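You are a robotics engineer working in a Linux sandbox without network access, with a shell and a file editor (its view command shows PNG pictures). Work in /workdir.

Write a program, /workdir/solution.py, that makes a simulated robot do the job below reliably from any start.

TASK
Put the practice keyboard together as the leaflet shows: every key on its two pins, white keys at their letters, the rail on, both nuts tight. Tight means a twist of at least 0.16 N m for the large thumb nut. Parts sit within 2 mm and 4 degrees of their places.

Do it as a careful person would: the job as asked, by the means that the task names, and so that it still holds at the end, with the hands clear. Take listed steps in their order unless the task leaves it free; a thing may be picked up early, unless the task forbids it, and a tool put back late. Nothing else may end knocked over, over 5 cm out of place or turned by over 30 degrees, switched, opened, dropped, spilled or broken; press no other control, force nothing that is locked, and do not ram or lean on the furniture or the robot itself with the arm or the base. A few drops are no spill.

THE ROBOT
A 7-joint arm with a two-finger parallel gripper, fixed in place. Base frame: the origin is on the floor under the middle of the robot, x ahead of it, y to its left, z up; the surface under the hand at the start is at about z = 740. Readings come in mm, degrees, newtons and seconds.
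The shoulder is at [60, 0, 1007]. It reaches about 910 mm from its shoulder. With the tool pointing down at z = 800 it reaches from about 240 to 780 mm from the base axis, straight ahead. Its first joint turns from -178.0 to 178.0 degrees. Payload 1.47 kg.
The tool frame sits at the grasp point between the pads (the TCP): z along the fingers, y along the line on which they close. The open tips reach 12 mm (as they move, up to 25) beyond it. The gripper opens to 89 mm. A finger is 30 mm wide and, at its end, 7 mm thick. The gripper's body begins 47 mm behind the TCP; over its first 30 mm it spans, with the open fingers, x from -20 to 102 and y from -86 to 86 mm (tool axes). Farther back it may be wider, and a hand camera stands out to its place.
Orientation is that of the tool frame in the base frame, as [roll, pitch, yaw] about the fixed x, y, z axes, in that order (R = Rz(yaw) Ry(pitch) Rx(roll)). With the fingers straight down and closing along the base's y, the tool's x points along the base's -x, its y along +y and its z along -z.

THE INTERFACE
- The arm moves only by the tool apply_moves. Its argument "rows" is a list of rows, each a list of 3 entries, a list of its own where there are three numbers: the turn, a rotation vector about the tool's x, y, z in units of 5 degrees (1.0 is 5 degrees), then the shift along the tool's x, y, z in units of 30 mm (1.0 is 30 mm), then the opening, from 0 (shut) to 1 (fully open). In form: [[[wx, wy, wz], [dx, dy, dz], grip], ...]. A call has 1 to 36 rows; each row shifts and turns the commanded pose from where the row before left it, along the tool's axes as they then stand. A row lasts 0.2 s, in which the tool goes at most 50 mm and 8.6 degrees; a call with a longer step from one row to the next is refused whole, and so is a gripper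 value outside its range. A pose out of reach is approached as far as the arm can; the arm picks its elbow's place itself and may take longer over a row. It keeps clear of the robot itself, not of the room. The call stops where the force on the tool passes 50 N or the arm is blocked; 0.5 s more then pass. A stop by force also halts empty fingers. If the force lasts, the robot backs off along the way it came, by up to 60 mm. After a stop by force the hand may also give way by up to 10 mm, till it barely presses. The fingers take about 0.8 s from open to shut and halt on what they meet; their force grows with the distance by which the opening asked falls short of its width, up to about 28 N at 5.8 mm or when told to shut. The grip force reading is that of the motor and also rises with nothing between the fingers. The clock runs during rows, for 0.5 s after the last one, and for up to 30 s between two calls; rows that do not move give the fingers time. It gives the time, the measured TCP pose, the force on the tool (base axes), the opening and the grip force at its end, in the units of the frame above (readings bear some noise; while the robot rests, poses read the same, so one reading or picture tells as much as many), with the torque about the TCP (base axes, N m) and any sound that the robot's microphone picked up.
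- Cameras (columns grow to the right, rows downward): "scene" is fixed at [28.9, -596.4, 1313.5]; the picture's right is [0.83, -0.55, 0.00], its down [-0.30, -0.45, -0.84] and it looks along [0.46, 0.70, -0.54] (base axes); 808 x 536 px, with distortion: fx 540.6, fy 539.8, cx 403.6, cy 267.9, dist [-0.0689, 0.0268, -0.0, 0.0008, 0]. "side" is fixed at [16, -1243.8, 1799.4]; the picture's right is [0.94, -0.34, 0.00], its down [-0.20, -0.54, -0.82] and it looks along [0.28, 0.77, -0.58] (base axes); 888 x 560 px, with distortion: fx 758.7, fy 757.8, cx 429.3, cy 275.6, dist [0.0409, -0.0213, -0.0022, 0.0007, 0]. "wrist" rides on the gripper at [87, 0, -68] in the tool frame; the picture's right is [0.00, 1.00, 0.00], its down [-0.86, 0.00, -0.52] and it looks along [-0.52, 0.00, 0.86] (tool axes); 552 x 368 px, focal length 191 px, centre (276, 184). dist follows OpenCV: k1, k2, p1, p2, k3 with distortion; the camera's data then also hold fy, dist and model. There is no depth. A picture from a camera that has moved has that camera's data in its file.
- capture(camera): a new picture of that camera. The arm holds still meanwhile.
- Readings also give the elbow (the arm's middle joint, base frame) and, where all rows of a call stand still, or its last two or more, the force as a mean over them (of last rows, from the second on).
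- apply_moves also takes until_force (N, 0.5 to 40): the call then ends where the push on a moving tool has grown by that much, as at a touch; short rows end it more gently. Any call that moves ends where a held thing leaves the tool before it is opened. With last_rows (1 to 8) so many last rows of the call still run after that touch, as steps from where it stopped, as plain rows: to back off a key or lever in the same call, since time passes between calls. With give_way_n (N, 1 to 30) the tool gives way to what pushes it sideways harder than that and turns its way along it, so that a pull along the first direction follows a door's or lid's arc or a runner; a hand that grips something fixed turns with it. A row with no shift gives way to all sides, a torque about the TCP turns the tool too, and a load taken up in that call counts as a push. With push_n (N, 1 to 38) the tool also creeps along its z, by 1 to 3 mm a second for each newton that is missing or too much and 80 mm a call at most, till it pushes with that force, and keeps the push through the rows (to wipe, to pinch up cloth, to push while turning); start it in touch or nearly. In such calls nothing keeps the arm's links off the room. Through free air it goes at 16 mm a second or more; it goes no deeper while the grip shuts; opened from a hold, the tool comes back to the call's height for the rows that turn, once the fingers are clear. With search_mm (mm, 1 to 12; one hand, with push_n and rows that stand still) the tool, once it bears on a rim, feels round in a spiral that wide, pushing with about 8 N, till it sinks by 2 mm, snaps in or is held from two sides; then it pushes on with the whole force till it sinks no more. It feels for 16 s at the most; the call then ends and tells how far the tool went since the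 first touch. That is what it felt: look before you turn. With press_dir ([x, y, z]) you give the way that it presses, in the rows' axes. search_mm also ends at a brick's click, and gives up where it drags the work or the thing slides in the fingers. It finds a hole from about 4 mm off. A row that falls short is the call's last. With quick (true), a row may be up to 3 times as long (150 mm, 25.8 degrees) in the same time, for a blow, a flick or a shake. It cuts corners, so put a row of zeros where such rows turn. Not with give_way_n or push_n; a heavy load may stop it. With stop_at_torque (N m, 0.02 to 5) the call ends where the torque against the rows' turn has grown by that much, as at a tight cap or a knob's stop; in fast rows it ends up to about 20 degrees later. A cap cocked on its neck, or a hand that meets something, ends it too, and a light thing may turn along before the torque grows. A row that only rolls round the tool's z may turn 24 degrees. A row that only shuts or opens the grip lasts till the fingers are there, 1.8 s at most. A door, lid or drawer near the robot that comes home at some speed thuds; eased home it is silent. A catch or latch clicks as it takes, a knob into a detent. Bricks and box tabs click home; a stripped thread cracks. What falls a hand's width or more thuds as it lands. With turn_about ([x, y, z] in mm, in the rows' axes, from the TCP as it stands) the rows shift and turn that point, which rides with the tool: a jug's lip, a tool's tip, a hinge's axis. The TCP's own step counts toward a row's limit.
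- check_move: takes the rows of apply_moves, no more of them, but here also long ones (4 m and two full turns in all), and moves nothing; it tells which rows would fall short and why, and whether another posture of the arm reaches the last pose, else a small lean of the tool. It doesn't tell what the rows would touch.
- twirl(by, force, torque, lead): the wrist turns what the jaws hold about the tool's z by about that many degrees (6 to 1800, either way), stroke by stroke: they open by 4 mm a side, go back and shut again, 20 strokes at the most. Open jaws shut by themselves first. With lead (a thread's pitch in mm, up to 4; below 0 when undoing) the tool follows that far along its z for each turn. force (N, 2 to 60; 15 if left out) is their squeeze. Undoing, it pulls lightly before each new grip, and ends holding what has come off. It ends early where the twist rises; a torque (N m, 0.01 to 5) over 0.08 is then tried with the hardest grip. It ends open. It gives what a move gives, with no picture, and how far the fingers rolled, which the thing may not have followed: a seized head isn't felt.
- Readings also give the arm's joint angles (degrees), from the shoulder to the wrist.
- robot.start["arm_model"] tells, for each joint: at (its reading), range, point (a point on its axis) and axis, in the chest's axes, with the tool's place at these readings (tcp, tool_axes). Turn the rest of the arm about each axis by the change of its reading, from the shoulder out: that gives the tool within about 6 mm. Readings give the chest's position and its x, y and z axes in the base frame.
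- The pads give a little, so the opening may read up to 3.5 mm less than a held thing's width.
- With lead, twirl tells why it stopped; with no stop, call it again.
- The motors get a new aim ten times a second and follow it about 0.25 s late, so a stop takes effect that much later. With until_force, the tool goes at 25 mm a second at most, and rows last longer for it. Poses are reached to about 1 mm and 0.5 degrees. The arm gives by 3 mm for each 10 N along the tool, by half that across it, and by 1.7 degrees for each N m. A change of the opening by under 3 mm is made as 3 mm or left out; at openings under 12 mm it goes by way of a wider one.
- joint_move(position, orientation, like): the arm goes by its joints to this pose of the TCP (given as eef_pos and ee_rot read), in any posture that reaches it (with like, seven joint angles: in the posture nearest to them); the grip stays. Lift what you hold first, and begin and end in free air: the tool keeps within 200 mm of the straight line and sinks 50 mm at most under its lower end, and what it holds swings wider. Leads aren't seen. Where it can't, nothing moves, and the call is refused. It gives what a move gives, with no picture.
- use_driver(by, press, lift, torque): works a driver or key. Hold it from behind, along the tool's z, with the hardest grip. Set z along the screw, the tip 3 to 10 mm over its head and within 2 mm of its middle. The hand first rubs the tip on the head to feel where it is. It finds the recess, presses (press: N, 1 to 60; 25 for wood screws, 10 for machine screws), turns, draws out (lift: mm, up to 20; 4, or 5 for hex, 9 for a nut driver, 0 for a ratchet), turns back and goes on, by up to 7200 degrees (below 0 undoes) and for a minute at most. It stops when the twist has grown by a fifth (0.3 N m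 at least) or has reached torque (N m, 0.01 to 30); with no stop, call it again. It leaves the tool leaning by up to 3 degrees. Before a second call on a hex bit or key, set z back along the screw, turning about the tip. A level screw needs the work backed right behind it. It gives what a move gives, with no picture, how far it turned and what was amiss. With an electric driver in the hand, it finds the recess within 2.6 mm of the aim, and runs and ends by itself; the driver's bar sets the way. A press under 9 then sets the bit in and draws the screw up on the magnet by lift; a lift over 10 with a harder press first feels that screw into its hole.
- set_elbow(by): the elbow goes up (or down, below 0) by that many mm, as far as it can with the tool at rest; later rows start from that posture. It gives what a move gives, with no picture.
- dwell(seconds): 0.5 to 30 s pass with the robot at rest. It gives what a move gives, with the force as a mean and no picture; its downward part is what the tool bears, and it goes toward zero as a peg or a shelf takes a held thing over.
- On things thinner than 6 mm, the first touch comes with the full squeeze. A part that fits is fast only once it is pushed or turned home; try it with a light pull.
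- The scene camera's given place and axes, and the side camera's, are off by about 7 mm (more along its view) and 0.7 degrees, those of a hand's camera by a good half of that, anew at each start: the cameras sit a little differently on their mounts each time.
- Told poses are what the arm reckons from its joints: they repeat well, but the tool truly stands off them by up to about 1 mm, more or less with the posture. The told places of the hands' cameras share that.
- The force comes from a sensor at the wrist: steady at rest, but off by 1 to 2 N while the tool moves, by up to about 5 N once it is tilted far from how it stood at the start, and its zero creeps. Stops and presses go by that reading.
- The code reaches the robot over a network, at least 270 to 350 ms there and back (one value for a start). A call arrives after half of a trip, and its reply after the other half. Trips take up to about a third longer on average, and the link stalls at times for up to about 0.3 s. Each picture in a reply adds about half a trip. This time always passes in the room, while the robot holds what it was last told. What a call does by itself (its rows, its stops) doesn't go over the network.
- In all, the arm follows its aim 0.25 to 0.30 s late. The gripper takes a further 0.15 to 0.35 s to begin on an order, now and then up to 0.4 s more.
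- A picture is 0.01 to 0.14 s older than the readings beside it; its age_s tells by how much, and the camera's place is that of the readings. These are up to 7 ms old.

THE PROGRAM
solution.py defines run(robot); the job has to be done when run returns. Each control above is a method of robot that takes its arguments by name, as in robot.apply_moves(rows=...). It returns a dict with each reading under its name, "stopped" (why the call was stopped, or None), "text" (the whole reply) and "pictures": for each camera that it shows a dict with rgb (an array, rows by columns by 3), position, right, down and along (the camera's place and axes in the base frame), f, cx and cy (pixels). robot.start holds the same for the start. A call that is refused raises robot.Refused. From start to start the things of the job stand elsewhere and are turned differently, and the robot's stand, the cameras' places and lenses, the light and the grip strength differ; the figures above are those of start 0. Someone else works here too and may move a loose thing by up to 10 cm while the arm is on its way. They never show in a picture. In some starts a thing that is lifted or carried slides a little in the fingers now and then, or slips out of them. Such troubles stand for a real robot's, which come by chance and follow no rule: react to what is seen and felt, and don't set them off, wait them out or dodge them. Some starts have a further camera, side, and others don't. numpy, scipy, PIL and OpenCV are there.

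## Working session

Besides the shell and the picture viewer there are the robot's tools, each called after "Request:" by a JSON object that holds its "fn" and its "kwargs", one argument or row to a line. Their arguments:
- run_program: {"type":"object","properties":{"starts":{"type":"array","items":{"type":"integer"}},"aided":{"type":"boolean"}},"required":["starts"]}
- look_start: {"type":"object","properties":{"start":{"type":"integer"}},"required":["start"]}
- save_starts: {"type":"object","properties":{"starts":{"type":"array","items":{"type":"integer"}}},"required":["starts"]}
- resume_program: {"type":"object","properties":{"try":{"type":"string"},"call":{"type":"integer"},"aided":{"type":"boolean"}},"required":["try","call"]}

Start 0 reads:
clock: 0.0
eef_pos: [408.1, 218.8, 1056.4]
ee_rot: [179.5, 0.0, 179.8]
contact_force: [0.0, 0.0, 0.0]
torque: [0.0, 0.0, 0.0]
opening: 88.8
grip_force: 0.1
joint angles: [54.3, -14.4, -19.7, 116.3, -4.5, 77.0, -143.6]
elbow: [59.9, -30.0, 1303.1]
chest position: [-0.1, 0.1, 1007.1]
chest axes: [[1.0, -0.0002, 0.0], [0.0002, 1.0, 0.0], [0.0, 0.0, 1.0]]
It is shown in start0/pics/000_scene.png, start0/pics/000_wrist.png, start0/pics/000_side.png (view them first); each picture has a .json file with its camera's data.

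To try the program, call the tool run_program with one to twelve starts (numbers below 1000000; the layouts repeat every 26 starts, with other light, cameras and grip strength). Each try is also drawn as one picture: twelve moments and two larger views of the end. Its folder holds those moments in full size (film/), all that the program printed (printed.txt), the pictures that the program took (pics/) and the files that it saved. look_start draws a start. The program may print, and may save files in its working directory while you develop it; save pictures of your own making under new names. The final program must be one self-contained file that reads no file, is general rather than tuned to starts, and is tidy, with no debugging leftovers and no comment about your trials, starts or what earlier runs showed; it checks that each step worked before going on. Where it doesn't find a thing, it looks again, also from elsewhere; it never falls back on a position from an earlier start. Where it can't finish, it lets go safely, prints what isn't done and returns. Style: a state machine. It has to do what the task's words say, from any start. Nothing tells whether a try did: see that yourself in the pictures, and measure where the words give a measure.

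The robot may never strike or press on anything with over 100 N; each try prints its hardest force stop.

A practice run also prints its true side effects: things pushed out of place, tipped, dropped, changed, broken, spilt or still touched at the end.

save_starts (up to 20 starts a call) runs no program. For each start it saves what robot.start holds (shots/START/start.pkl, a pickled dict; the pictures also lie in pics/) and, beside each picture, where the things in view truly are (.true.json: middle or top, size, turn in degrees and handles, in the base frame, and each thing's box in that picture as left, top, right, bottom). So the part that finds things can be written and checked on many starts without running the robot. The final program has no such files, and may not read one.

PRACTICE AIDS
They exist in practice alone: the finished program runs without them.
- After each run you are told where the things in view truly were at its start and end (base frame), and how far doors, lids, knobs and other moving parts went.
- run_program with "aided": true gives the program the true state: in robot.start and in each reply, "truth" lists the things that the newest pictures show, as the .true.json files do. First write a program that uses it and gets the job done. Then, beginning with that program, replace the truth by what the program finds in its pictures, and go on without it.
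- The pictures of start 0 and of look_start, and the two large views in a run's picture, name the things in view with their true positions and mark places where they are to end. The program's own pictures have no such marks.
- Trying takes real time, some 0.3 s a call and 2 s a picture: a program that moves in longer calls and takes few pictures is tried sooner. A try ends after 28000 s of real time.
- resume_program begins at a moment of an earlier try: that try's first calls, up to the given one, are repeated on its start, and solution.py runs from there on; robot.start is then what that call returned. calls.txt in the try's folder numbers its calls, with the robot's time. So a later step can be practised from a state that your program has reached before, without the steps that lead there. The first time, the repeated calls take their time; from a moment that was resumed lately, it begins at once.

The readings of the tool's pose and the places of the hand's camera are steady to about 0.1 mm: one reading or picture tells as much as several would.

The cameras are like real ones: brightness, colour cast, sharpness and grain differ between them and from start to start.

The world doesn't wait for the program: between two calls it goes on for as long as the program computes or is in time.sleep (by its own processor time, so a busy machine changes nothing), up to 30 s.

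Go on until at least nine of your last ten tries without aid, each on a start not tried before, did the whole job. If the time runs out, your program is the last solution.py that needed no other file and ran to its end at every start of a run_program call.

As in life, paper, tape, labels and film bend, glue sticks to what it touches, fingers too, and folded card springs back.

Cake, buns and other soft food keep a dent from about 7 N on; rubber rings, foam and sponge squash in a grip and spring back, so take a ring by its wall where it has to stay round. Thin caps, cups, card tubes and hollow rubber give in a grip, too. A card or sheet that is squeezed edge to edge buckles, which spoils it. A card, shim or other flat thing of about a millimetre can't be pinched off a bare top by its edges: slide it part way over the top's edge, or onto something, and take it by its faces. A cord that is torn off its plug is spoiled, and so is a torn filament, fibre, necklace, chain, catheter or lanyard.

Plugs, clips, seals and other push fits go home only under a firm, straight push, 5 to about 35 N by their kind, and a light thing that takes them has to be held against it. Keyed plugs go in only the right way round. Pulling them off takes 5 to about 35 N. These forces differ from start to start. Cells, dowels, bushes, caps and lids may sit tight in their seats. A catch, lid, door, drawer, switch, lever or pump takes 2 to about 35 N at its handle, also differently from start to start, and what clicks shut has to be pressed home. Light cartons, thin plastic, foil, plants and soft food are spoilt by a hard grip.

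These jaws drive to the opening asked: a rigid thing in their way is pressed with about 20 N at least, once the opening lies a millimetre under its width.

```bash
cd /workdir; ls -laR . | head -50; nproc; free -g; python3 -V; python3 -c "import cv2, scipy, numpy; print(cv2.__version__, scipy.__version__, numpy.__version__)"
```

```text
.:
total 16
drwxr-xr-x  4 agent agent 4096 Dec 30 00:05 .
drwxr-xr-x 22 root  root  4096 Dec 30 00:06 ..
drwxr-xr-x  2 agent agent 4096 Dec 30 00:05 pics
drwxr-xr-x  3 agent agent 4096 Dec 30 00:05 start0

./pics:
total 8
drwxr-xr-x 2 agent agent 4096 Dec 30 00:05 .
drwxr-xr-x 4 agent agent 4096 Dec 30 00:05 ..

./start0:
total 12
drwxr-xr-x 3 agent agent 4096 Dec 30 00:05 .
drwxr-xr-x 4 agent agent 4096 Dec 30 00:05 ..
drwxr-xr-x 2 agent agent 4096 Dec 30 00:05 pics

./start0/pics:
total 1600
drwxr-xr-x 2 agent agent   4096 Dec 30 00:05 .
drwxr-xr-x 3 agent agent   4096 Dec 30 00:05 ..
-rw-r--r-- 1 agent agent    272 Jan  1  1970 000_scene.json
-rw-r--r-- 1 agent agent 646519 Jan  1  1970 000_scene.png
-rw-r--r-- 1 agent agent    274 Jan  1  1970 000_side.json
-rw-r--r-- 1 agent agent 639473 Jan  1  1970 000_side.png
-rw-r--r-- 1 agent agent    192 Jan  1  1970 000_wrist.json
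-rw-r--r-- 1 agent agent 325969 Jan  1  1970 000_wrist.png
2
               total        used        free      shared  buff/cache   available
Mem:               3           0           3           0           0           3
Swap:              0           0           0
Python 3.13.15
4.12.0 1.16.1 2.3.5
```

View /workdir/start0/pics/000_scene.png

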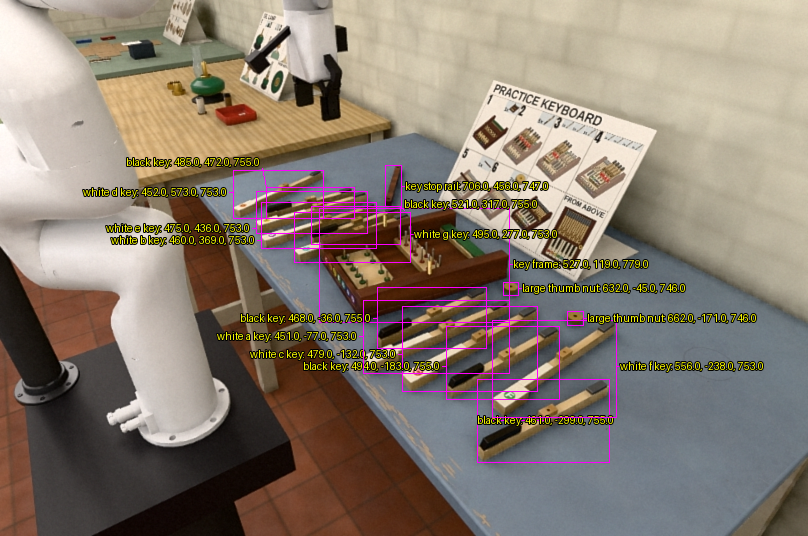

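View /workdir/start0/pics/000_wrist.png

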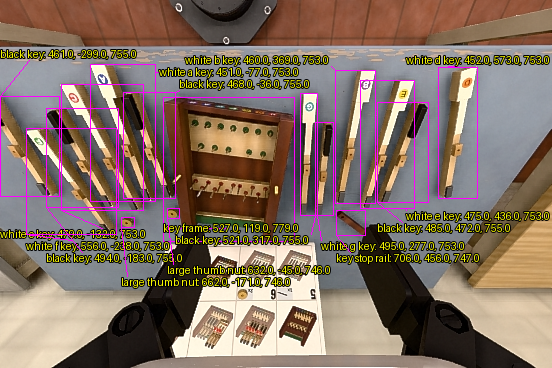

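View /workdir/start0/pics/000_side.png

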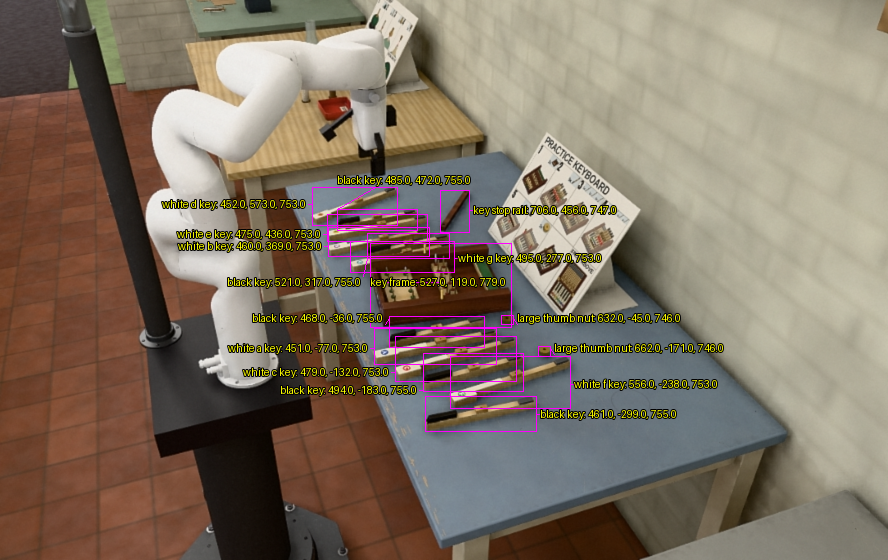

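Request:
{"fn": "save_starts", "kwargs": {
  "starts": [0,1,2,3,4,5,6,7,8,9,10,11,12]
}}

```text
shots/0: start.pkl, pics/000_scene.true.json, pics/000_wrist.true.json, pics/000_side.true.json
shots/1: start.pkl, pics/000_scene.true.json, pics/000_wrist.true.json, pics/000_side.true.json
shots/2: start.pkl, pics/000_scene.true.json, pics/000_wrist.true.json, pics/000_side.true.json
shots/3: start.pkl, pics/000_scene.true.json, pics/000_wrist.true.json, pics/000_side.true.json
shots/4: start.pkl, pics/000_scene.true.json, pics/000_wrist.true.json, pics/000_side.true.json
shots/5: start.pkl, pics/000_scene.true.json, pics/000_wrist.true.json, pics/000_side.true.json
shots/6: start.pkl, pics/000_scene.true.json, pics/000_wrist.true.json, pics/000_side.true.json
shots/7: start.pkl, pics/000_scene.true.json, pics/000_wrist.true.json, pics/000_side.true.json
shots/8: start.pkl, pics/000_scene.true.json, pics/000_wrist.true.json, pics/000_side.true.json
shots/9: start.pkl, pics/000_scene.true.json, pics/000_wrist.true.json, pics/000_side.true.json
shots/10: start.pkl, pics/000_scene.true.json, pics/000_wrist.true.json, pics/000_side.true.json
shots/11: start.pkl, pics/000_scene.true.json, pics/000_wrist.true.json, pics/000_side.true.json
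shots/12: start.pkl, pics/000_scene.true.json, pics/000_wrist.true.json, pics/000_side.true.json
```

```bash
cd /workdir; cat start0/pics/*.json; ls -R shots | head -40
```

```text
{"position": [28.9, -596.4, 1313.5], "right": [0.8347, -0.5507, 0.0], "down": [-0.2976, -0.4511, -0.8414], "along": [0.4634, 0.7023, -0.5404], "f": 540.6, "cx": 403.6, "cy": 267.9, "fy": 539.8, "dist": [-0.0689, 0.0268, -0.0, 0.0008, 0], "model": "radial", "age_s": 0.084}{"position": [16.0, -1243.8, 1799.4], "right": [0.9399, -0.3414, 0.0], "down": [-0.1974, -0.5433, -0.816], "along": [0.2786, 0.767, -0.5781], "f": 758.7, "cx": 429.3, "cy": 275.6, "fy": 757.8, "dist": [0.0409, -0.0213, -0.0022, 0.0007, 0], "model": "radial", "age_s": 0.111}{"position": [320.8, 218.2, 1124.5], "right": [0.0044, 1.0, 0.0085], "down": [0.8563, -0.0082, 0.5163], "along": [0.5163, 0.005, -0.8563], "f": 191.3, "cx": 276.0, "cy": 184.0, "age_s": 0.112}shots:
0
1
10
11
12
2
3
4
5
6
7
8
9

shots/0:
pics
start.pkl

shots/0/pics:
000_scene.json
000_scene.png
000_scene.true.json
000_side.json
000_side.png
000_side.true.json
000_wrist.json
000_wrist.png
000_wrist.true.json

shots/1:
pics
start.pkl

shots/1/pics:
000_scene.json
000_scene.png
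000_scene.true.json
000_side.json
000_side.png
```

Request:
{"fn": "save_starts", "kwargs": {
  "starts": [13,14,15,16,17,18,19,20,21,22,23,24,25]
}}

```text
shots/13: start.pkl, pics/000_scene.true.json, pics/000_wrist.true.json, pics/000_side.true.json
shots/14: start.pkl, pics/000_scene.true.json, pics/000_wrist.true.json, pics/000_side.true.json
shots/15: start.pkl, pics/000_scene.true.json, pics/000_wrist.true.json, pics/000_side.true.json
shots/16: start.pkl, pics/000_scene.true.json, pics/000_wrist.true.json, pics/000_side.true.json
shots/17: start.pkl, pics/000_scene.true.json, pics/000_wrist.true.json, pics/000_side.true.json
shots/18: start.pkl, pics/000_scene.true.json, pics/000_wrist.true.json, pics/000_side.true.json
shots/19: start.pkl, pics/000_scene.true.json, pics/000_wrist.true.json, pics/000_side.true.json
shots/20: start.pkl, pics/000_scene.true.json, pics/000_wrist.true.json, pics/000_side.true.json
shots/21: start.pkl, pics/000_scene.true.json, pics/000_wrist.true.json, pics/000_side.true.json
shots/22: start.pkl, pics/000_scene.true.json, pics/000_wrist.true.json, pics/000_side.true.json
shots/23: start.pkl, pics/000_scene.true.json, pics/000_wrist.true.json, pics/000_side.true.json
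shots/24: start.pkl, pics/000_scene.true.json, pics/000_wrist.true.json, pics/000_side.true.json
shots/25: start.pkl, pics/000_scene.true.json, pics/000_wrist.true.json, pics/000_side.true.json
```

```bash
cd /workdir; cat shots/0/pics/000_wrist.true.json; echo; python3 -c "
import pickle
d=pickle.load(open('shots/0/start.pkl','rb'))
for k,v in d.items():
    if k=='pictures':
        for c,p in v.items(): print(c,{a:(b if a!='rgb' else b.shape) for a,b in p.items()})
    else: print(k,v)
"
```

```text
{"time_s": 0.0, "things": [{"name": "key frame", "centre": [527.0, 119.0, 779.0], "size": [216.0, 296.0, 78.0], "yaw": -98.0, "tilt": 0, "foot_top_z": [740.0, 817.0], "box": [163, 97, 294, 241]}, {"name": "white c key", "centre": [479.0, -132.0, 753.0], "size": [22.0, 271.0, 27.0], "yaw": -88.0, "tilt": 0, "foot_top_z": [740.0, 767.0], "box": [61, 84, 143, 210]}, {"name": "black key", "centre": [521.0, 317.0, 755.0], "size": [12.0, 220.0, 31.0], "yaw": -88.0, "tilt": 0, "foot_top_z": [740.0, 771.0], "box": [315, 122, 333, 215]}, {"name": "white d key", "centre": [452.0, 573.0, 753.0], "size": [22.0, 271.0, 27.0], "yaw": -72.0, "tilt": 0, "foot_top_z": [740.0, 767.0], "box": [438, 67, 477, 198]}, {"name": "black key", "centre": [461.0, -299.0, 755.0], "size": [12.0, 220.0, 31.0], "yaw": -94.0, "tilt": 0, "foot_top_z": [740.0, 771.0], "box": [0, 96, 59, 196]}, {"name": "white e key", "centre": [475.0, 436.0, 753.0], "size": [22.0, 271.0, 27.0], "yaw": -90.0, "tilt": 0, "foot_top_z": [740.0, 767.0], "box": [360, 80, 414, 208]}, {"name": "white f key", "centre": [556.0, -238.0, 753.0], "size": [22.0, 271.0, 27.0], "yaw": -86.0, "tilt": 0, "foot_top_z": [740.0, 767.0], "box": [26, 128, 116, 234]}, {"name": "black key", "centre": [468.0, -36.0, 755.0], "size": [12.0, 220.0, 31.0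], "yaw": -89.0, "tilt": 0, "foot_top_z": [740.0, 771.0], "box": [123, 92, 175, 198]}, {"name": "white g key", "centre": [495.0, 277.0, 753.0], "size": [22.0, 271.0, 27.0], "yaw": -89.0, "tilt": 0, "foot_top_z": [740.0, 767.0], "box": [300, 93, 317, 215]}, {"name": "black key", "centre": [494.0, -183.0, 755.0], "size": [12.0, 220.0, 31.0], "yaw": -89.0, "tilt": 0, "foot_top_z": [740.0, 771.0], "box": [46, 108, 118, 207]}, {"name": "white a key", "centre": [451.0, -77.0, 753.0], "size": [22.0, 271.0, 27.0], "yaw": -92.0, "tilt": 0, "foot_top_z": [740.0, 767.0], "box": [90, 64, 155, 201]}, {"name": "black key", "centre": [485.0, 472.0, 755.0], "size": [12.0, 220.0, 31.0], "yaw": -92.0, "tilt": 0, "foot_top_z": [740.0, 771.0], "box": [377, 102, 428, 202]}, {"name": "white b key", "centre": [460.0, 369.0, 753.0], "size": [22.0, 271.0, 27.0], "yaw": -89.0, "tilt": 0, "foot_top_z": [740.0, 767.0], "box": [335, 70, 375, 203]}, {"name": "key stop rail", "centre": [706.0, 456.0, 747.0], "size": [216.0, 15.0, 14.0], "yaw": -130.0, "tilt": 0, "foot_top_z": [740.0, 754.0], "box": [336, 210, 365, 235]}, {"name": "large thumb nut", "centre": [632.0, -45.0, 746.0], "size": [25.0, 25.0, 12.0], "yaw": 37.0, "tilt": 0, "foot_top_z": [740.0, 752.0], "box": [167, 208, 179, 218]}, {"name": "large thumb nut", "centre": [662.0, -171.0, 746.0], "size": [25.0, 25.0, 12.0], "yaw": -28.0, "tilt": 0, "foot_top_z": [740.0, 752.0], "box": [121, 217, 134, 227]}]}
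stopped None
text clock: 0.0
eef_pos: [408.1, 218.8, 1056.4]
ee_rot: [179.5, 0.0, 179.8]
contact_force: [0.0, 0.0, 0.0]
torque: [0.0, 0.0, 0.0]
opening: 88.8
grip_force: 0.1
joint angles: [54.3, -14.4, -19.7, 116.3, -4.5, 77.0, -143.6]
elbow: [59.9, -30.0, 1303.1]
chest position: [-0.1, 0.1, 1007.1]
chest axes: [[1.0, -0.0002, 0.0], [0.0002, 1.0, 0.0], [0.0, 0.0, 1.0]]
clock 0.0
eef_pos [408.1, 218.8, 1056.4]
ee_rot [179.5, 0.0, 179.8]
contact_force [0.0, 0.0, 0.0]
torque [0.0, 0.0, 0.0]
opening 88.8
grip_force 0.1
joint angles [54.3, -14.4, -19.7, 116.3, -4.5, 77.0, -143.6]
elbow [59.9, -30.0, 1303.1]
chest position [-0.1, 0.1, 1007.1]
chest axes [[1.0, -0.0002, 0.0], [0.0002, 1.0, 0.0], [0.0, 0.0, 1.0]]
scene {'position': array([  28.9, -596.4, 1313.5]), 'right': array([ 0.8347, -0.5507,  0.    ]), 'down': array([-0.2976, -0.4511, -0.8414]), 'along': array([ 0.4634,  0.7023, -0.5404]), 'f': 540.6, 'cx': 403.6, 'cy': 267.9, 'fy': 539.8, 'dist': array([-0.0689,  0.0268, -0.    ,  0.0008,  0.    ]), 'model': 'radial', 'age_s': 0.084, 'rgb': (536, 808, 3)}
wrist {'position': array([ 320.8,  218.2, 1124.5]), 'right': array([0.0044, 1.    , 0.0085]), 'down': array([ 0.8563, -0.0082,  0.5163]), 'along': array([ 0.5163,  0.005 , -0.8563]), 'f': 191.3, 'cx': 276.0, 'cy': 184.0, 'age_s': 0.112, 'rgb': (368, 552, 3)}
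side {'position': array([   16. , -1243.8,  1799.4]), 'right': array([ 0.9399, -0.3414,  0.    ]), 'down': array([-0.1974, -0.5433, -0.816 ]), 'along': array([ 0.2786,  0.767 , -0.5781]), 'f': 758.7, 'cx': 429.3, 'cy': 275.6, 'fy': 757.8, 'dist': array([ 0.0409, -0.0213, -0.0022,  0.0007,  0.    ]), 'model': 'radial', 'age_s': 0.111, 'rgb': (560, 888, 3)}
arm_model {'at': [54.3, -14.37, -19.68, 116.33, -4.51, 77.0, -143.59], 'range': [[-175.0, 175.0], [-116.0, 118.0], [-175.0, 175.0], [-3.0, 181.0], [-175.0, 175.0], [-95.0, 178.0], [-175.0, 175.0]], 'point': [[60.0, 0.0, 0.0], [60.0, 0.0, 0.0], [17.6, -59.0, 283.8], [59.9, -30.5, 296.1], [346.8, 171.9, 296.0], [346.8, 171.9, 296.0], [408.2, 217.6, 199.3]], 'axis': [[0.0, 0.0, 1.0], [-0.8121, 0.5835, 0.0], [-0.1448, -0.2015, 0.9687], [-0.5743, 0.8144, 0.0836], [0.7863, 0.5772, -0.2204], [-0.5905, 0.807, 0.0068], [-0.0002, 0.0083, -1.0]], 'slides': [False, False, False, False, False, False, False], 'tcp': [408.1, 218.8, 49.5], 'tool_axes': [[-1.0, 0.0038, 0.0003], [0.0038, 1.0, 0.0083], [-0.0002, 0.0083, -1.0]]}
```

```bash
cd /workdir; mkdir -p v; python3 -c "
import pickle,cv2,json,numpy as np
for s in range(26):
    d=pickle.load(open(f'shots/{s}/start.pkl','rb'))
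    T={}
    for c in d['pictures']:
        t=json.load(open(f'shots/{s}/pics/000_{c}.true.json'))['things']
        if len(t)>len(T): T=t
    print(s,d['eef_pos'],d['ee_rot'],d['joint angles'],list(d['pictures']),d['pictures']['wrist']['f'],len(T), d['chest position'], d['opening'])
    for t in T:
        if 'white' in t['name'] or 'black' in t['name']: continue
        print('     ',t['name'],t['centre'],t['size'],t['yaw'])
    ks=[t for t in T if 'white' in t['name'] or 'black' in t['name']]
    ks.sort(key=lambda t:t['centre'][1])
    print('     ',' '.join(f\"{t['name'][6] if 'white' in t['name'] else '#'}({t['centre'][0]:.0f},{t['centre'][1]:.0f},{t['yaw']:.0f})\" for t in ks), {tuple(t['size']) for t in ks})
"
```

```text
0 [408.1, 218.8, 1056.4] [179.5, 0.0, 179.8] [54.3, -14.4, -19.7, 116.3, -4.5, 77.0, -143.6] ['scene', 'wrist', 'side'] 191.3 16 [-0.1, 0.1, 1007.1] 88.8
      key frame [527.0, 119.0, 779.0] [216.0, 296.0, 78.0] -98.0
      key stop rail [706.0, 456.0, 747.0] [216.0, 15.0, 14.0] -130.0
      large thumb nut [632.0, -45.0, 746.0] [25.0, 25.0, 12.0] 37.0
      large thumb nut [662.0, -171.0, 746.0] [25.0, 25.0, 12.0] -28.0
      #(461,-299,-94) f(556,-238,-86) #(494,-183,-89) c(479,-132,-88) a(451,-77,-92) #(468,-36,-89) g(495,277,-89) #(521,317,-88) b(460,369,-89) e(475,436,-90) #(485,472,-92) d(452,573,-72) {(12.0, 220.0, 31.0), (22.0, 271.0, 27.0)}
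1 [33.6, -379.3, 1003.9] [179.9, 0.0, -179.9] [-94.4, -18.5, 0.3, 129.5, 0.1, 69.0, 85.8] ['scene', 'wrist', 'side'] 191.3 16 [0.1, 0.1, 1007.2] 88.9
      key frame [310.0, -287.0, 779.0] [216.0, 296.0, 78.0] -133.0
      key stop rail [610.0, -317.0, 747.0] [216.0, 15.0, 14.0] 47.0
      large thumb nut [305.0, -563.0, 746.0] [25.0, 25.0, 12.0] -11.0
      large thumb nut [304.0, -703.0, 746.0] [25.0, 25.0, 12.0] -76.0
      #(139,-716,-140) f(117,-615,-135) #(129,-541,-130) c(123,-464,-133) a(174,-440,-138) #(201,-390,-140) g(451,-211,-134) #(449,-148,-135) b(481,-110,-136) #(610,-58,-137) e(523,-52,-130) d(719,-32,-160) {(12.0, 220.0, 31.0), (22.0, 271.0, 27.0)}
2 [256.2, 458.7, 1089.0] [179.9, 0.0, 179.9] [66.6, 4.1, 0.2, 92.1, 0.0, 83.7, -113.1] ['scene', 'wrist', 'side'] 191.3 16 [-0.1, 0.1, 1006.9] 88.8
      key frame [359.0, 449.0, 779.0] [216.0, 296.0, 78.0] -48.0
      key stop rail [277.0, 765.0, 747.0] [216.0, 15.0, 14.0] -36.0
      large thumb nut [611.0, 465.0, 746.0] [25.0, 25.0, 12.0] -39.0
      large thumb nut [677.0, 364.0, 746.0] [25.0, 25.0, 12.0] -56.0
      #(650,112,-35) f(617,191,-42) #(588,222,-46) c(532,263,-50) a(460,279,-47) #(449,329,-45) g(196,533,-47) #(193,585,-45) b(147,597,-42) e(90,626,-45) #(30,658,-43) d(6,748,-53) {(12.0, 220.0, 31.0), (22.0, 271.0, 27.0)}
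3 [170.5, 422.5, 1002.6] [-180.0, 0.0, 180.0] [73.5, -7.5, 1.7, 119.2, 0.2, 68.3, -104.9] ['scene', 'wrist', 'side'] 191.3 16 [-0.0, 0.0, 1006.9] 88.8
      key frame [320.0, 344.0, 779.0] [216.0, 296.0, 78.0] -41.0
      key stop rail [319.0, 755.0, 747.0] [216.0, 15.0, 14.0] -155.0
      large thumb nut [576.0, 332.0, 746.0] [25.0, 25.0, 12.0] 65.0
      large thumb nut [700.0, 287.0, 746.0] [25.0, 25.0, 12.0] -39.0
      f(579,78,-43) #(718,105,-61) c(504,173,-48) #(587,176,-45) a(459,206,-44) #(420,232,-48) g(197,436,-48) #(161,473,-49) b(123,509,-49) e(103,566,-47) #(114,677,-58) d(72,747,-45) {(12.0, 220.0, 31.0), (22.0, 271.0, 27.0)}
4 [199.9, 296.4, 1082.3] [-179.9, -0.1, 180.0] [63.9, -29.0, 0.6, 125.1, 0.3, 84.0, -115.6] ['scene', 'wrist', 'side'] 191.3 16 [0.0, -0.2, 1007.1] 88.9
      key frame [323.0, 414.0, 779.0] [216.0, 296.0, 78.0] -49.0
      key stop rail [220.0, 702.0, 747.0] [216.0, 15.0, 14.0] -45.0
      large thumb nut [577.0, 388.0, 746.0] [25.0, 25.0, 12.0] 123.0
      large thumb nut [651.0, 354.0, 746.0] [25.0, 25.0, 12.0] -140.0
      #(678,97,-50) f(585,148,-39) c(467,181,-46) #(551,186,-47) a(419,219,-42) #(449,320,-42) g(175,506,-47) #(129,529,-43) b(87,555,-44) e(77,616,-42) #(26,629,-47) d(-12,702,-35) {(12.0, 220.0, 31.0), (22.0, 271.0, 27.0)}
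5 [220.7, 301.8, 1043.3] [-180.0, 0.0, -180.0] [61.3, -26.8, 0.5, 129.9, 0.3, 76.9, -118.3] ['scene', 'wrist', 'side'] 191.3 16 [0.0, 0.2, 1006.9] 88.7
      key frame [452.0, 343.0, 779.0] [216.0, 296.0, 78.0] -40.0
      key stop rail [367.0, 632.0, 747.0] [216.0, 15.0, 14.0] -47.0
      large thumb nut [740.0, 335.0, 746.0] [25.0, 25.0, 12.0] -38.0
      large thumb nut [767.0, 370.0, 746.0] [25.0, 25.0, 12.0] 125.0
      f(674,41,-47) #(807,49,112) c(601,103,-42) #(679,122,-43) a(590,165,-43) #(604,250,-48) g(317,449,-45) #(272,455,-44) b(221,497,-46) #(134,544,-48) e(215,551,-46) d(86,624,-62) {(12.0, 220.0, 31.0), (22.0, 271.0, 27.0)}
6 [349.9, 152.9, 1008.3] [-180.0, -0.1, 180.0] [59.8, -33.1, -26.0, 137.0, -14.5, 73.9, -138.3] ['scene', 'wrist', 'side'] 191.3 16 [-0.0, 0.2, 1007.1] 88.8
      key frame [370.0, 301.0, 779.0] [216.0, 296.0, 78.0] -45.0
      key stop rail [415.0, 579.0, 747.0] [216.0, 15.0, 14.0] -41.0
      large thumb nut [647.0, 294.0, 746.0] [25.0, 25.0, 12.0] 139.0
      large thumb nut [704.0, 344.0, 746.0] [25.0, 25.0, 12.0] 134.0
      #(670,-27,-26) f(599,45,-39) #(574,124,-47) c(525,133,-43) a(504,194,-45) #(484,223,-45) g(260,414,-54) #(207,459,-50) b(181,511,-42) e(113,523,-48) #(107,587,-44) d(40,630,-58) {(12.0, 220.0, 31.0), (22.0, 271.0, 27.0)}
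7 [399.6, 233.5, 1041.9] [180.0, 0.0, -179.9] [49.0, -13.3, -12.9, 118.2, -3.1, 74.8, -142.8] ['scene', 'wrist', 'side'] 191.3 16 [0.0, -0.1, 1007.0] 88.8
      key frame [284.0, 397.0, 779.0] [216.0, 296.0, 78.0] -42.0
      key stop rail [319.0, 661.0, 747.0] [216.0, 15.0, 14.0] -35.0
      large thumb nut [523.0, 471.0, 746.0] [25.0, 25.0, 12.0] -43.0
      large thumb nut [617.0, 420.0, 746.0] [25.0, 25.0, 12.0] 13.0
      f(521,114,-40) #(686,153,-45) #(524,184,-45) c(506,233,-51) a(460,277,-45) #(403,303,-38) #(76,497,-44) g(151,505,-41) b(95,573,-46) e(55,600,-41) #(47,660,-45) d(-8,759,-74) {(12.0, 220.0, 31.0), (22.0, 271.0, 27.0)}
8 [107.1, 350.8, 1047.6] [-180.0, 0.0, 180.0] [81.9, -24.4, 0.3, 127.3, 0.2, 77.0, -97.8] ['scene', 'wrist', 'side'] 191.3 16 [-0.2, 0.1, 1007.0] 88.7
      key frame [386.0, 336.0, 779.0] [216.0, 296.0, 78.0] -50.0
      key stop rail [334.0, 631.0, 747.0] [216.0, 15.0, 14.0] -38.0
      large thumb nut [709.0, 222.0, 746.0] [25.0, 25.0, 12.0] 91.0
      large thumb nut [696.0, 274.0, 746.0] [25.0, 25.0, 12.0] -136.0
      #(671,1,-27) f(610,59,-50) #(561,99,-43) c(530,132,-48) a(502,169,-45) #(466,199,-43) #(197,427,-46) g(258,427,-43) b(172,501,-37) e(122,542,-46) #(37,556,-56) d(30,710,-65) {(12.0, 220.0, 31.0), (22.0, 271.0, 27.0)}
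9 [433.8, 172.6, 1059.3] [-180.0, 0.1, -179.9] [83.7, -22.0, -49.2, 115.1, -16.8, 80.1, -140.5] ['scene', 'wrist', 'side'] 191.3 16 [0.0, -0.0, 1007.0] 88.8
      key frame [408.0, 379.0, 779.0] [216.0, 296.0, 78.0] -49.0
      key stop rail [337.0, 675.0, 747.0] [216.0, 15.0, 14.0] -46.0
      large thumb nut [733.0, 384.0, 746.0] [25.0, 25.0, 12.0] 102.0
      large thumb nut [672.0, 337.0, 746.0] [25.0, 25.0, 12.0] 41.0
      #(724,32,-68) #(621,139,-46) f(688,147,-48) a(522,175,-47) c(612,194,-49) #(544,309,-48) #(231,458,-45) g(281,459,-45) b(234,534,-45) e(172,566,-45) #(145,628,-47) d(156,694,-44) {(12.0, 220.0, 31.0), (22.0, 271.0, 27.0)}
10 [410.2, -207.8, 1055.1] [180.0, 0.0, -180.0] [-38.9, -14.1, 7.2, 117.1, 1.8, 77.0, 147.7] ['scene', 'wrist', 'side'] 191.3 16 [-0.2, 0.1, 1006.9] 88.8
      key frame [504.0, 110.0, 779.0] [216.0, 296.0, 78.0] -90.0
      key stop rail [678.0, 386.0, 747.0] [216.0, 15.0, 14.0] -92.0
      large thumb nut [698.0, 0.0, 746.0] [25.0, 25.0, 12.0] -121.0
      large thumb nut [802.0, -38.0, 746.0] [25.0, 25.0, 12.0] -95.0
      #(431,-330,-85) f(465,-258,-92) #(439,-190,-76) c(491,-129,-90) a(476,-79,-88) #(478,-30,-88) g(467,272,-86) #(501,315,-90) b(476,364,-92) e(477,433,-92) #(447,486,-91) d(479,541,-92) {(12.0, 220.0, 31.0), (22.0, 271.0, 27.0)}
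11 [126.5, 380.2, 1036.7] [-180.0, 0.0, -179.9] [80.1, -18.0, 0.0, 123.8, 0.0, 74.3, -100.0] ['scene', 'wrist', 'side'] 191.3 16 [-0.1, 0.0, 1007.2] 88.8
      key frame [411.0, 383.0, 779.0] [216.0, 296.0, 78.0] -47.0
      key stop rail [369.0, 677.0, 747.0] [216.0, 15.0, 14.0] 125.0
      large thumb nut [655.0, 311.0, 746.0] [25.0, 25.0, 12.0] -56.0
      large thumb nut [724.0, 264.0, 746.0] [25.0, 25.0, 12.0] -22.0
      #(691,17,-50) f(684,119,-49) c(582,148,-45) #(630,148,-45) a(545,170,-45) #(537,272,-43) g(283,458,-45) b(200,516,-51) #(292,534,-44) e(157,557,-42) #(118,600,-54) d(83,761,-23) {(12.0, 220.0, 31.0), (22.0, 271.0, 27.0)}
12 [377.6, 104.2, 1074.7] [180.0, 0.0, -179.9] [67.5, -36.8, -35.1, 124.8, -20.2, 86.9, -140.8] ['scene', 'wrist', 'side'] 191.3 16 [0.1, 0.1, 1007.0] 88.8
      key frame [377.0, 347.0, 779.0] [216.0, 296.0, 78.0] -48.0
      key stop rail [348.0, 669.0, 747.0] [216.0, 15.0, 14.0] -48.0
      large thumb nut [595.0, 415.0, 746.0] [25.0, 25.0, 12.0] -100.0
      large thumb nut [693.0, 279.0, 746.0] [25.0, 25.0, 12.0] -54.0
      f(651,91,-46) #(779,98,-41) c(544,154,-45) #(653,165,-49) a(564,248,-45) #(521,272,-39) g(283,458,-45) #(264,511,-42) b(220,538,-42) e(172,568,-47) #(159,644,-54) d(86,777,-53) {(12.0, 220.0, 31.0), (22.0, 271.0, 27.0)}
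13 [360.9, 289.3, 993.0] [180.0, 0.0, 180.0] [43.7, -10.9, 0.1, 124.3, 0.0, 66.6, -136.1] ['scene', 'wrist', 'side'] 191.3 16 [0.1, 0.1, 1006.8] 88.8
      key frame [467.0, 67.0, 779.0] [216.0, 296.0, 78.0] -96.0
      key stop rail [627.0, 326.0, 747.0] [216.0, 15.0, 14.0] -94.0
      large thumb nut [625.0, -89.0, 746.0] [25.0, 25.0, 12.0] -35.0
      large thumb nut [614.0, -172.0, 746.0] [25.0, 25.0, 12.0] -81.0
      #(416,-370,-85) f(501,-304,-91) #(481,-231,-84) c(440,-182,-87) a(429,-121,-90) #(442,-86,-89) g(404,243,-90) #(467,284,-92) b(395,338,-90) e(417,378,-90) #(396,417,-91) d(394,524,-84) {(12.0, 220.0, 31.0), (22.0, 271.0, 27.0)}
14 [376.5, -108.0, 1075.0] [-180.0, 0.0, 180.0] [-92.4, -50.9, 45.9, 122.9, 34.1, 96.3, 125.0] ['scene', 'wrist', 'side'] 191.3 16 [-0.0, 0.1, 1007.0] 88.8
      key frame [457.0, -80.0, 779.0] [216.0, 296.0, 78.0] -86.0
      key stop rail [650.0, 161.0, 747.0] [216.0, 15.0, 14.0] -88.0
      large thumb nut [692.0, -278.0, 746.0] [25.0, 25.0, 12.0] -42.0
      large thumb nut [608.0, -326.0, 746.0] [25.0, 25.0, 12.0] -67.0
      #(422,-590,-116) f(469,-457,-81) #(515,-398,-89) c(420,-353,-92) a(428,-308,-90) #(509,-246,-99) g(440,88,-93) #(427,129,-90) b(425,184,-90) e(431,234,-86) #(416,286,-93) d(508,341,-86) {(12.0, 220.0, 31.0), (22.0, 271.0, 27.0)}
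15 [439.3, 42.6, 1010.2] [-180.0, 0.1, -180.0] [84.0, -45.4, -58.3, 125.7, -37.6, 83.9, -140.0] ['scene', 'wrist', 'side'] 191.3 16 [-0.0, 0.0, 1006.8] 88.7
      key frame [406.0, 304.0, 779.0] [216.0, 296.0, 78.0] -45.0
      key stop rail [344.0, 607.0, 747.0] [216.0, 15.0, 14.0] -45.0
      large thumb nut [659.0, 329.0, 746.0] [25.0, 25.0, 12.0] -126.0
      large thumb nut [722.0, 275.0, 746.0] [25.0, 25.0, 12.0] 47.0
      f(652,21,-44) #(661,101,-47) c(574,106,-43) #(832,111,-41) a(515,129,-47) #(541,221,-45) g(276,408,-45) b(194,459,-42) #(267,462,-42) e(171,514,-48) #(125,536,-46) d(131,690,-58) {(12.0, 220.0, 31.0), (22.0, 271.0, 27.0)}
16 [425.9, 99.1, 1097.0] [179.9, 0.0, 179.9] [73.1, -29.2, -43.5, 113.9, -19.6, 88.2, -145.8] ['scene', 'wrist', 'side'] 191.3 16 [0.0, 0.1, 1006.9] 88.8
      key frame [415.0, 9.0, 779.0] [216.0, 296.0, 78.0] -90.0
      key stop rail [605.0, 330.0, 747.0] [216.0, 15.0, 14.0] 102.0
      large thumb nut [625.0, -168.0, 746.0] [25.0, 25.0, 12.0] -28.0
      large thumb nut [634.0, -255.0, 746.0] [25.0, 25.0, 12.0] -106.0
      #(409,-429,-99) f(448,-332,-90) #(414,-275,-96) c(399,-228,-89) a(414,-179,-89) #(456,-129,-89) g(473,146,-90) #(444,212,-86) b(402,265,-89) e(405,345,-84) #(486,483,-94) d(495,557,-86) {(12.0, 220.0, 31.0), (22.0, 271.0, 27.0)}
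17 [464.1, 30.7, 1029.2] [-179.9, 0.0, -180.0] [85.8, -41.2, -61.4, 119.1, -35.6, 84.9, -144.6] ['scene', 'wrist', 'side'] 191.3 16 [-0.2, 0.0, 1007.1] 88.7
      key frame [457.0, 76.0, 779.0] [216.0, 296.0, 78.0] -87.0
      key stop rail [629.0, 398.0, 747.0] [216.0, 15.0, 14.0] 103.0
      large thumb nut [648.0, -18.0, 746.0] [25.0, 25.0, 12.0] 115.0
      large thumb nut [684.0, -163.0, 746.0] [25.0, 25.0, 12.0] -79.0
      #(460,-349,-100) f(427,-290,-93) #(450,-241,-90) c(430,-202,-93) a(441,-150,-91) #(385,-99,-82) g(437,234,-94) #(450,277,-90) b(427,327,-86) e(412,392,-87) #(389,465,-77) d(583,573,-107) {(12.0, 220.0, 31.0), (22.0, 271.0, 27.0)}
18 [358.5, -377.6, 1052.4] [180.0, 0.0, 180.0] [-49.7, 0.3, -2.0, 102.5, 0.1, 77.2, 128.2] ['scene', 'wrist', 'side'] 191.3 16 [0.1, -0.1, 1007.0] 88.8
      key frame [417.0, -25.0, 779.0] [216.0, 296.0, 78.0] -92.0
      key stop rail [662.0, 200.0, 747.0] [216.0, 15.0, 14.0] -89.0
      large thumb nut [624.0, -218.0, 746.0] [25.0, 25.0, 12.0] 143.0
      large thumb nut [653.0, -332.0, 746.0] [25.0, 25.0, 12.0] 75.0
      #(550,-452,-92) f(411,-393,-90) #(423,-334,-88) c(481,-293,-89) a(403,-238,-93) #(524,-172,-92) g(412,124,-93) #(443,166,-91) b(407,217,-88) e(425,292,-88) #(450,333,-90) d(438,394,-80) {(12.0, 220.0, 31.0), (22.0, 271.0, 27.0)}
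19 [245.4, 463.6, 1088.7] [179.9, 0.0, -180.0] [68.3, 4.2, -0.1, 92.0, 0.1, 83.7, -111.8] ['scene', 'wrist', 'side'] 191.3 16 [-0.0, 0.0, 1006.9] 88.8
      key frame [386.0, 321.0, 779.0] [216.0, 296.0, 78.0] -45.0
      key stop rail [319.0, 598.0, 747.0] [216.0, 15.0, 14.0] -40.0
      large thumb nut [681.0, 234.0, 746.0] [25.0, 25.0, 12.0] -107.0
      large thumb nut [780.0, 327.0, 746.0] [25.0, 25.0, 12.0] 62.0
      #(746,52,-46) #(565,70,-42) f(701,123,-47) c(541,128,-52) a(491,176,-46) #(445,192,-43) g(243,414,-36) #(229,479,-45) b(164,490,-45) e(118,528,-46) #(127,633,-38) d(9,655,-27) {(12.0, 220.0, 31.0), (22.0, 271.0, 27.0)}
20 [350.9, 148.4, 1079.8] [180.0, 0.0, -180.0] [62.3, -33.7, -25.4, 125.5, -13.8, 85.7, -138.3] ['scene', 'wrist', 'side'] 191.3 16 [0.0, -0.2, 1007.1] 88.7
      key frame [442.0, 272.0, 779.0] [216.0, 296.0, 78.0] -44.0
      key stop rail [432.0, 658.0, 747.0] [216.0, 15.0, 14.0] -160.0
      large thumb nut [715.0, 186.0, 746.0] [25.0, 25.0, 12.0] -157.0
      large thumb nut [680.0, 259.0, 746.0] [25.0, 25.0, 12.0] -114.0
      #(734,-64,-48) f(693,-8,-51) #(666,42,-45) c(602,44,-50) a(565,88,-42) #(556,191,-45) g(329,377,-47) #(306,416,-46) b(242,451,-54) e(185,512,-49) #(240,675,-34) d(130,684,147) {(12.0, 220.0, 31.0), (22.0, 271.0, 27.0)}
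21 [404.7, -242.6, 1097.3] [-180.0, 0.0, -179.9] [-38.0, -10.8, 2.6, 107.1, 0.4, 83.7, 144.3] ['scene', 'wrist', 'side'] 191.3 16 [0.1, 0.0, 1006.9] 88.8
      key frame [470.0, 128.0, 779.0] [216.0, 296.0, 78.0] -93.0
      key stop rail [614.0, 433.0, 747.0] [216.0, 15.0, 14.0] -93.0
      large thumb nut [672.0, -81.0, 746.0] [25.0, 25.0, 12.0] -116.0
      large thumb nut [660.0, -142.0, 746.0] [25.0, 25.0, 12.0] -169.0
      #(455,-338,-72) f(405,-235,-94) #(515,-174,-92) c(475,-130,-90) a(409,-90,-91) #(429,-24,-90) g(427,280,-86) #(411,326,-91) b(419,375,-86) e(399,424,-90) #(412,464,-88) d(440,550,-103) {(12.0, 220.0, 31.0), (22.0, 271.0, 27.0)}
22 [287.6, 428.3, 1051.3] [-180.0, 0.0, -179.9] [58.8, 1.0, 3.2, 102.0, -0.1, 77.0, -118.1] ['scene', 'wrist', 'side'] 191.3 16 [0.1, 0.1, 1007.0] 88.9
      key frame [405.0, 344.0, 779.0] [216.0, 296.0, 78.0] -45.0
      key stop rail [305.0, 646.0, 747.0] [216.0, 15.0, 14.0] -49.0
      large thumb nut [691.0, 337.0, 746.0] [25.0, 25.0, 12.0] 4.0
      large thumb nut [723.0, 293.0, 746.0] [25.0, 25.0, 12.0] -69.0
      #(702,-18,-14) f(633,80,-47) #(598,105,-47) c(540,125,-48) a(510,194,-45) #(500,250,-43) g(245,390,-44) #(243,458,-43) b(195,500,-46) e(132,546,-44) #(79,557,-48) d(77,683,-61) {(12.0, 220.0, 31.0), (22.0, 271.0, 27.0)}
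23 [368.1, 182.5, 1080.4] [180.0, 0.0, 180.0] [59.7, -25.7, -22.6, 120.9, -9.7, 83.2, -139.7] ['scene', 'wrist', 'side'] 191.3 16 [0.0, -0.1, 1007.0] 88.8
      key frame [404.0, 339.0, 779.0] [216.0, 296.0, 78.0] -46.0
      key stop rail [347.0, 688.0, 747.0] [216.0, 15.0, 14.0] -33.0
      large thumb nut [639.0, 331.0, 746.0] [25.0, 25.0, 12.0] -74.0
      large thumb nut [755.0, 272.0, 746.0] [25.0, 25.0, 12.0] -79.0
      f(666,115,-45) #(621,136,-40) #(812,144,-43) c(572,168,-41) #(463,195,-43) a(528,200,-46) g(272,437,-39) #(232,484,-43) b(194,513,-44) e(179,580,-39) #(117,606,-44) d(99,727,107) {(12.0, 220.0, 31.0), (22.0, 271.0, 27.0)}
24 [428.1, 176.9, 1068.7] [-180.0, 0.0, 180.0] [83.3, -22.2, -47.6, 114.1, -16.4, 81.7, -139.6] ['scene', 'wrist', 'side'] 191.3 16 [0.0, -0.0, 1007.0] 88.9
      key frame [360.0, 387.0, 779.0] [216.0, 296.0, 78.0] -53.0
      key stop rail [277.0, 710.0, 747.0] [216.0, 15.0, 14.0] -44.0
      large thumb nut [569.0, 456.0, 746.0] [25.0, 25.0, 12.0] -95.0
      large thumb nut [650.0, 306.0, 746.0] [25.0, 25.0, 12.0] -67.0
      #(668,35,-52) f(597,110,-45) #(547,135,-44) c(514,176,-38) a(476,218,-45) #(414,221,-44) g(197,466,-46) b(136,508,-46) #(193,514,-45) e(102,562,-44) #(65,588,-49) d(83,755,-33) {(12.0, 220.0, 31.0), (22.0, 271.0, 27.0)}
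25 [453.9, 253.2, 1036.2] [180.0, 0.0, -180.0] [32.4, -2.1, 0.3, 108.0, 0.0, 74.1, -147.3] ['scene', 'wrist', 'side'] 191.3 16 [0.0, -0.0, 1006.9] 88.7
      key frame [425.0, 69.0, 779.0] [216.0, 296.0, 78.0] -93.0
      key stop rail [590.0, 358.0, 747.0] [216.0, 15.0, 14.0] -99.0
      large thumb nut [611.0, -84.0, 746.0] [25.0, 25.0, 12.0] -74.0
      large thumb nut [661.0, -181.0, 746.0] [25.0, 25.0, 12.0] -178.0
      #(431,-393,-97) f(468,-298,-90) #(391,-251,-88) c(422,-195,-87) a(385,-128,-89) #(460,-91,-88) g(372,230,-86) #(400,289,-90) b(379,333,-91) e(352,386,-95) #(411,449,-88) d(469,513,-85) {(12.0, 220.0, 31.0), (22.0, 271.0, 27.0)}
```

```bash
cd /workdir; mkdir -p v; python3 -c "
import pickle,cv2,json,numpy as np
d=pickle.load(open('shots/0/start.pkl','rb'))
im=d['pictures']['scene']['rgb'][:,:,::-1]
cv2.imwrite('v/a.png',cv2.resize(im[60:480,220:680],None,fx=3,fy=3,interpolation=cv2.INTER_CUBIC))
im=d['pictures']['wrist']['rgb'][:,:,::-1]
cv2.imwrite('v/b.png',cv2.resize(im,None,fx=3,fy=3,interpolation=cv2.INTER_CUBIC))
"
```

```text
(no output)
```

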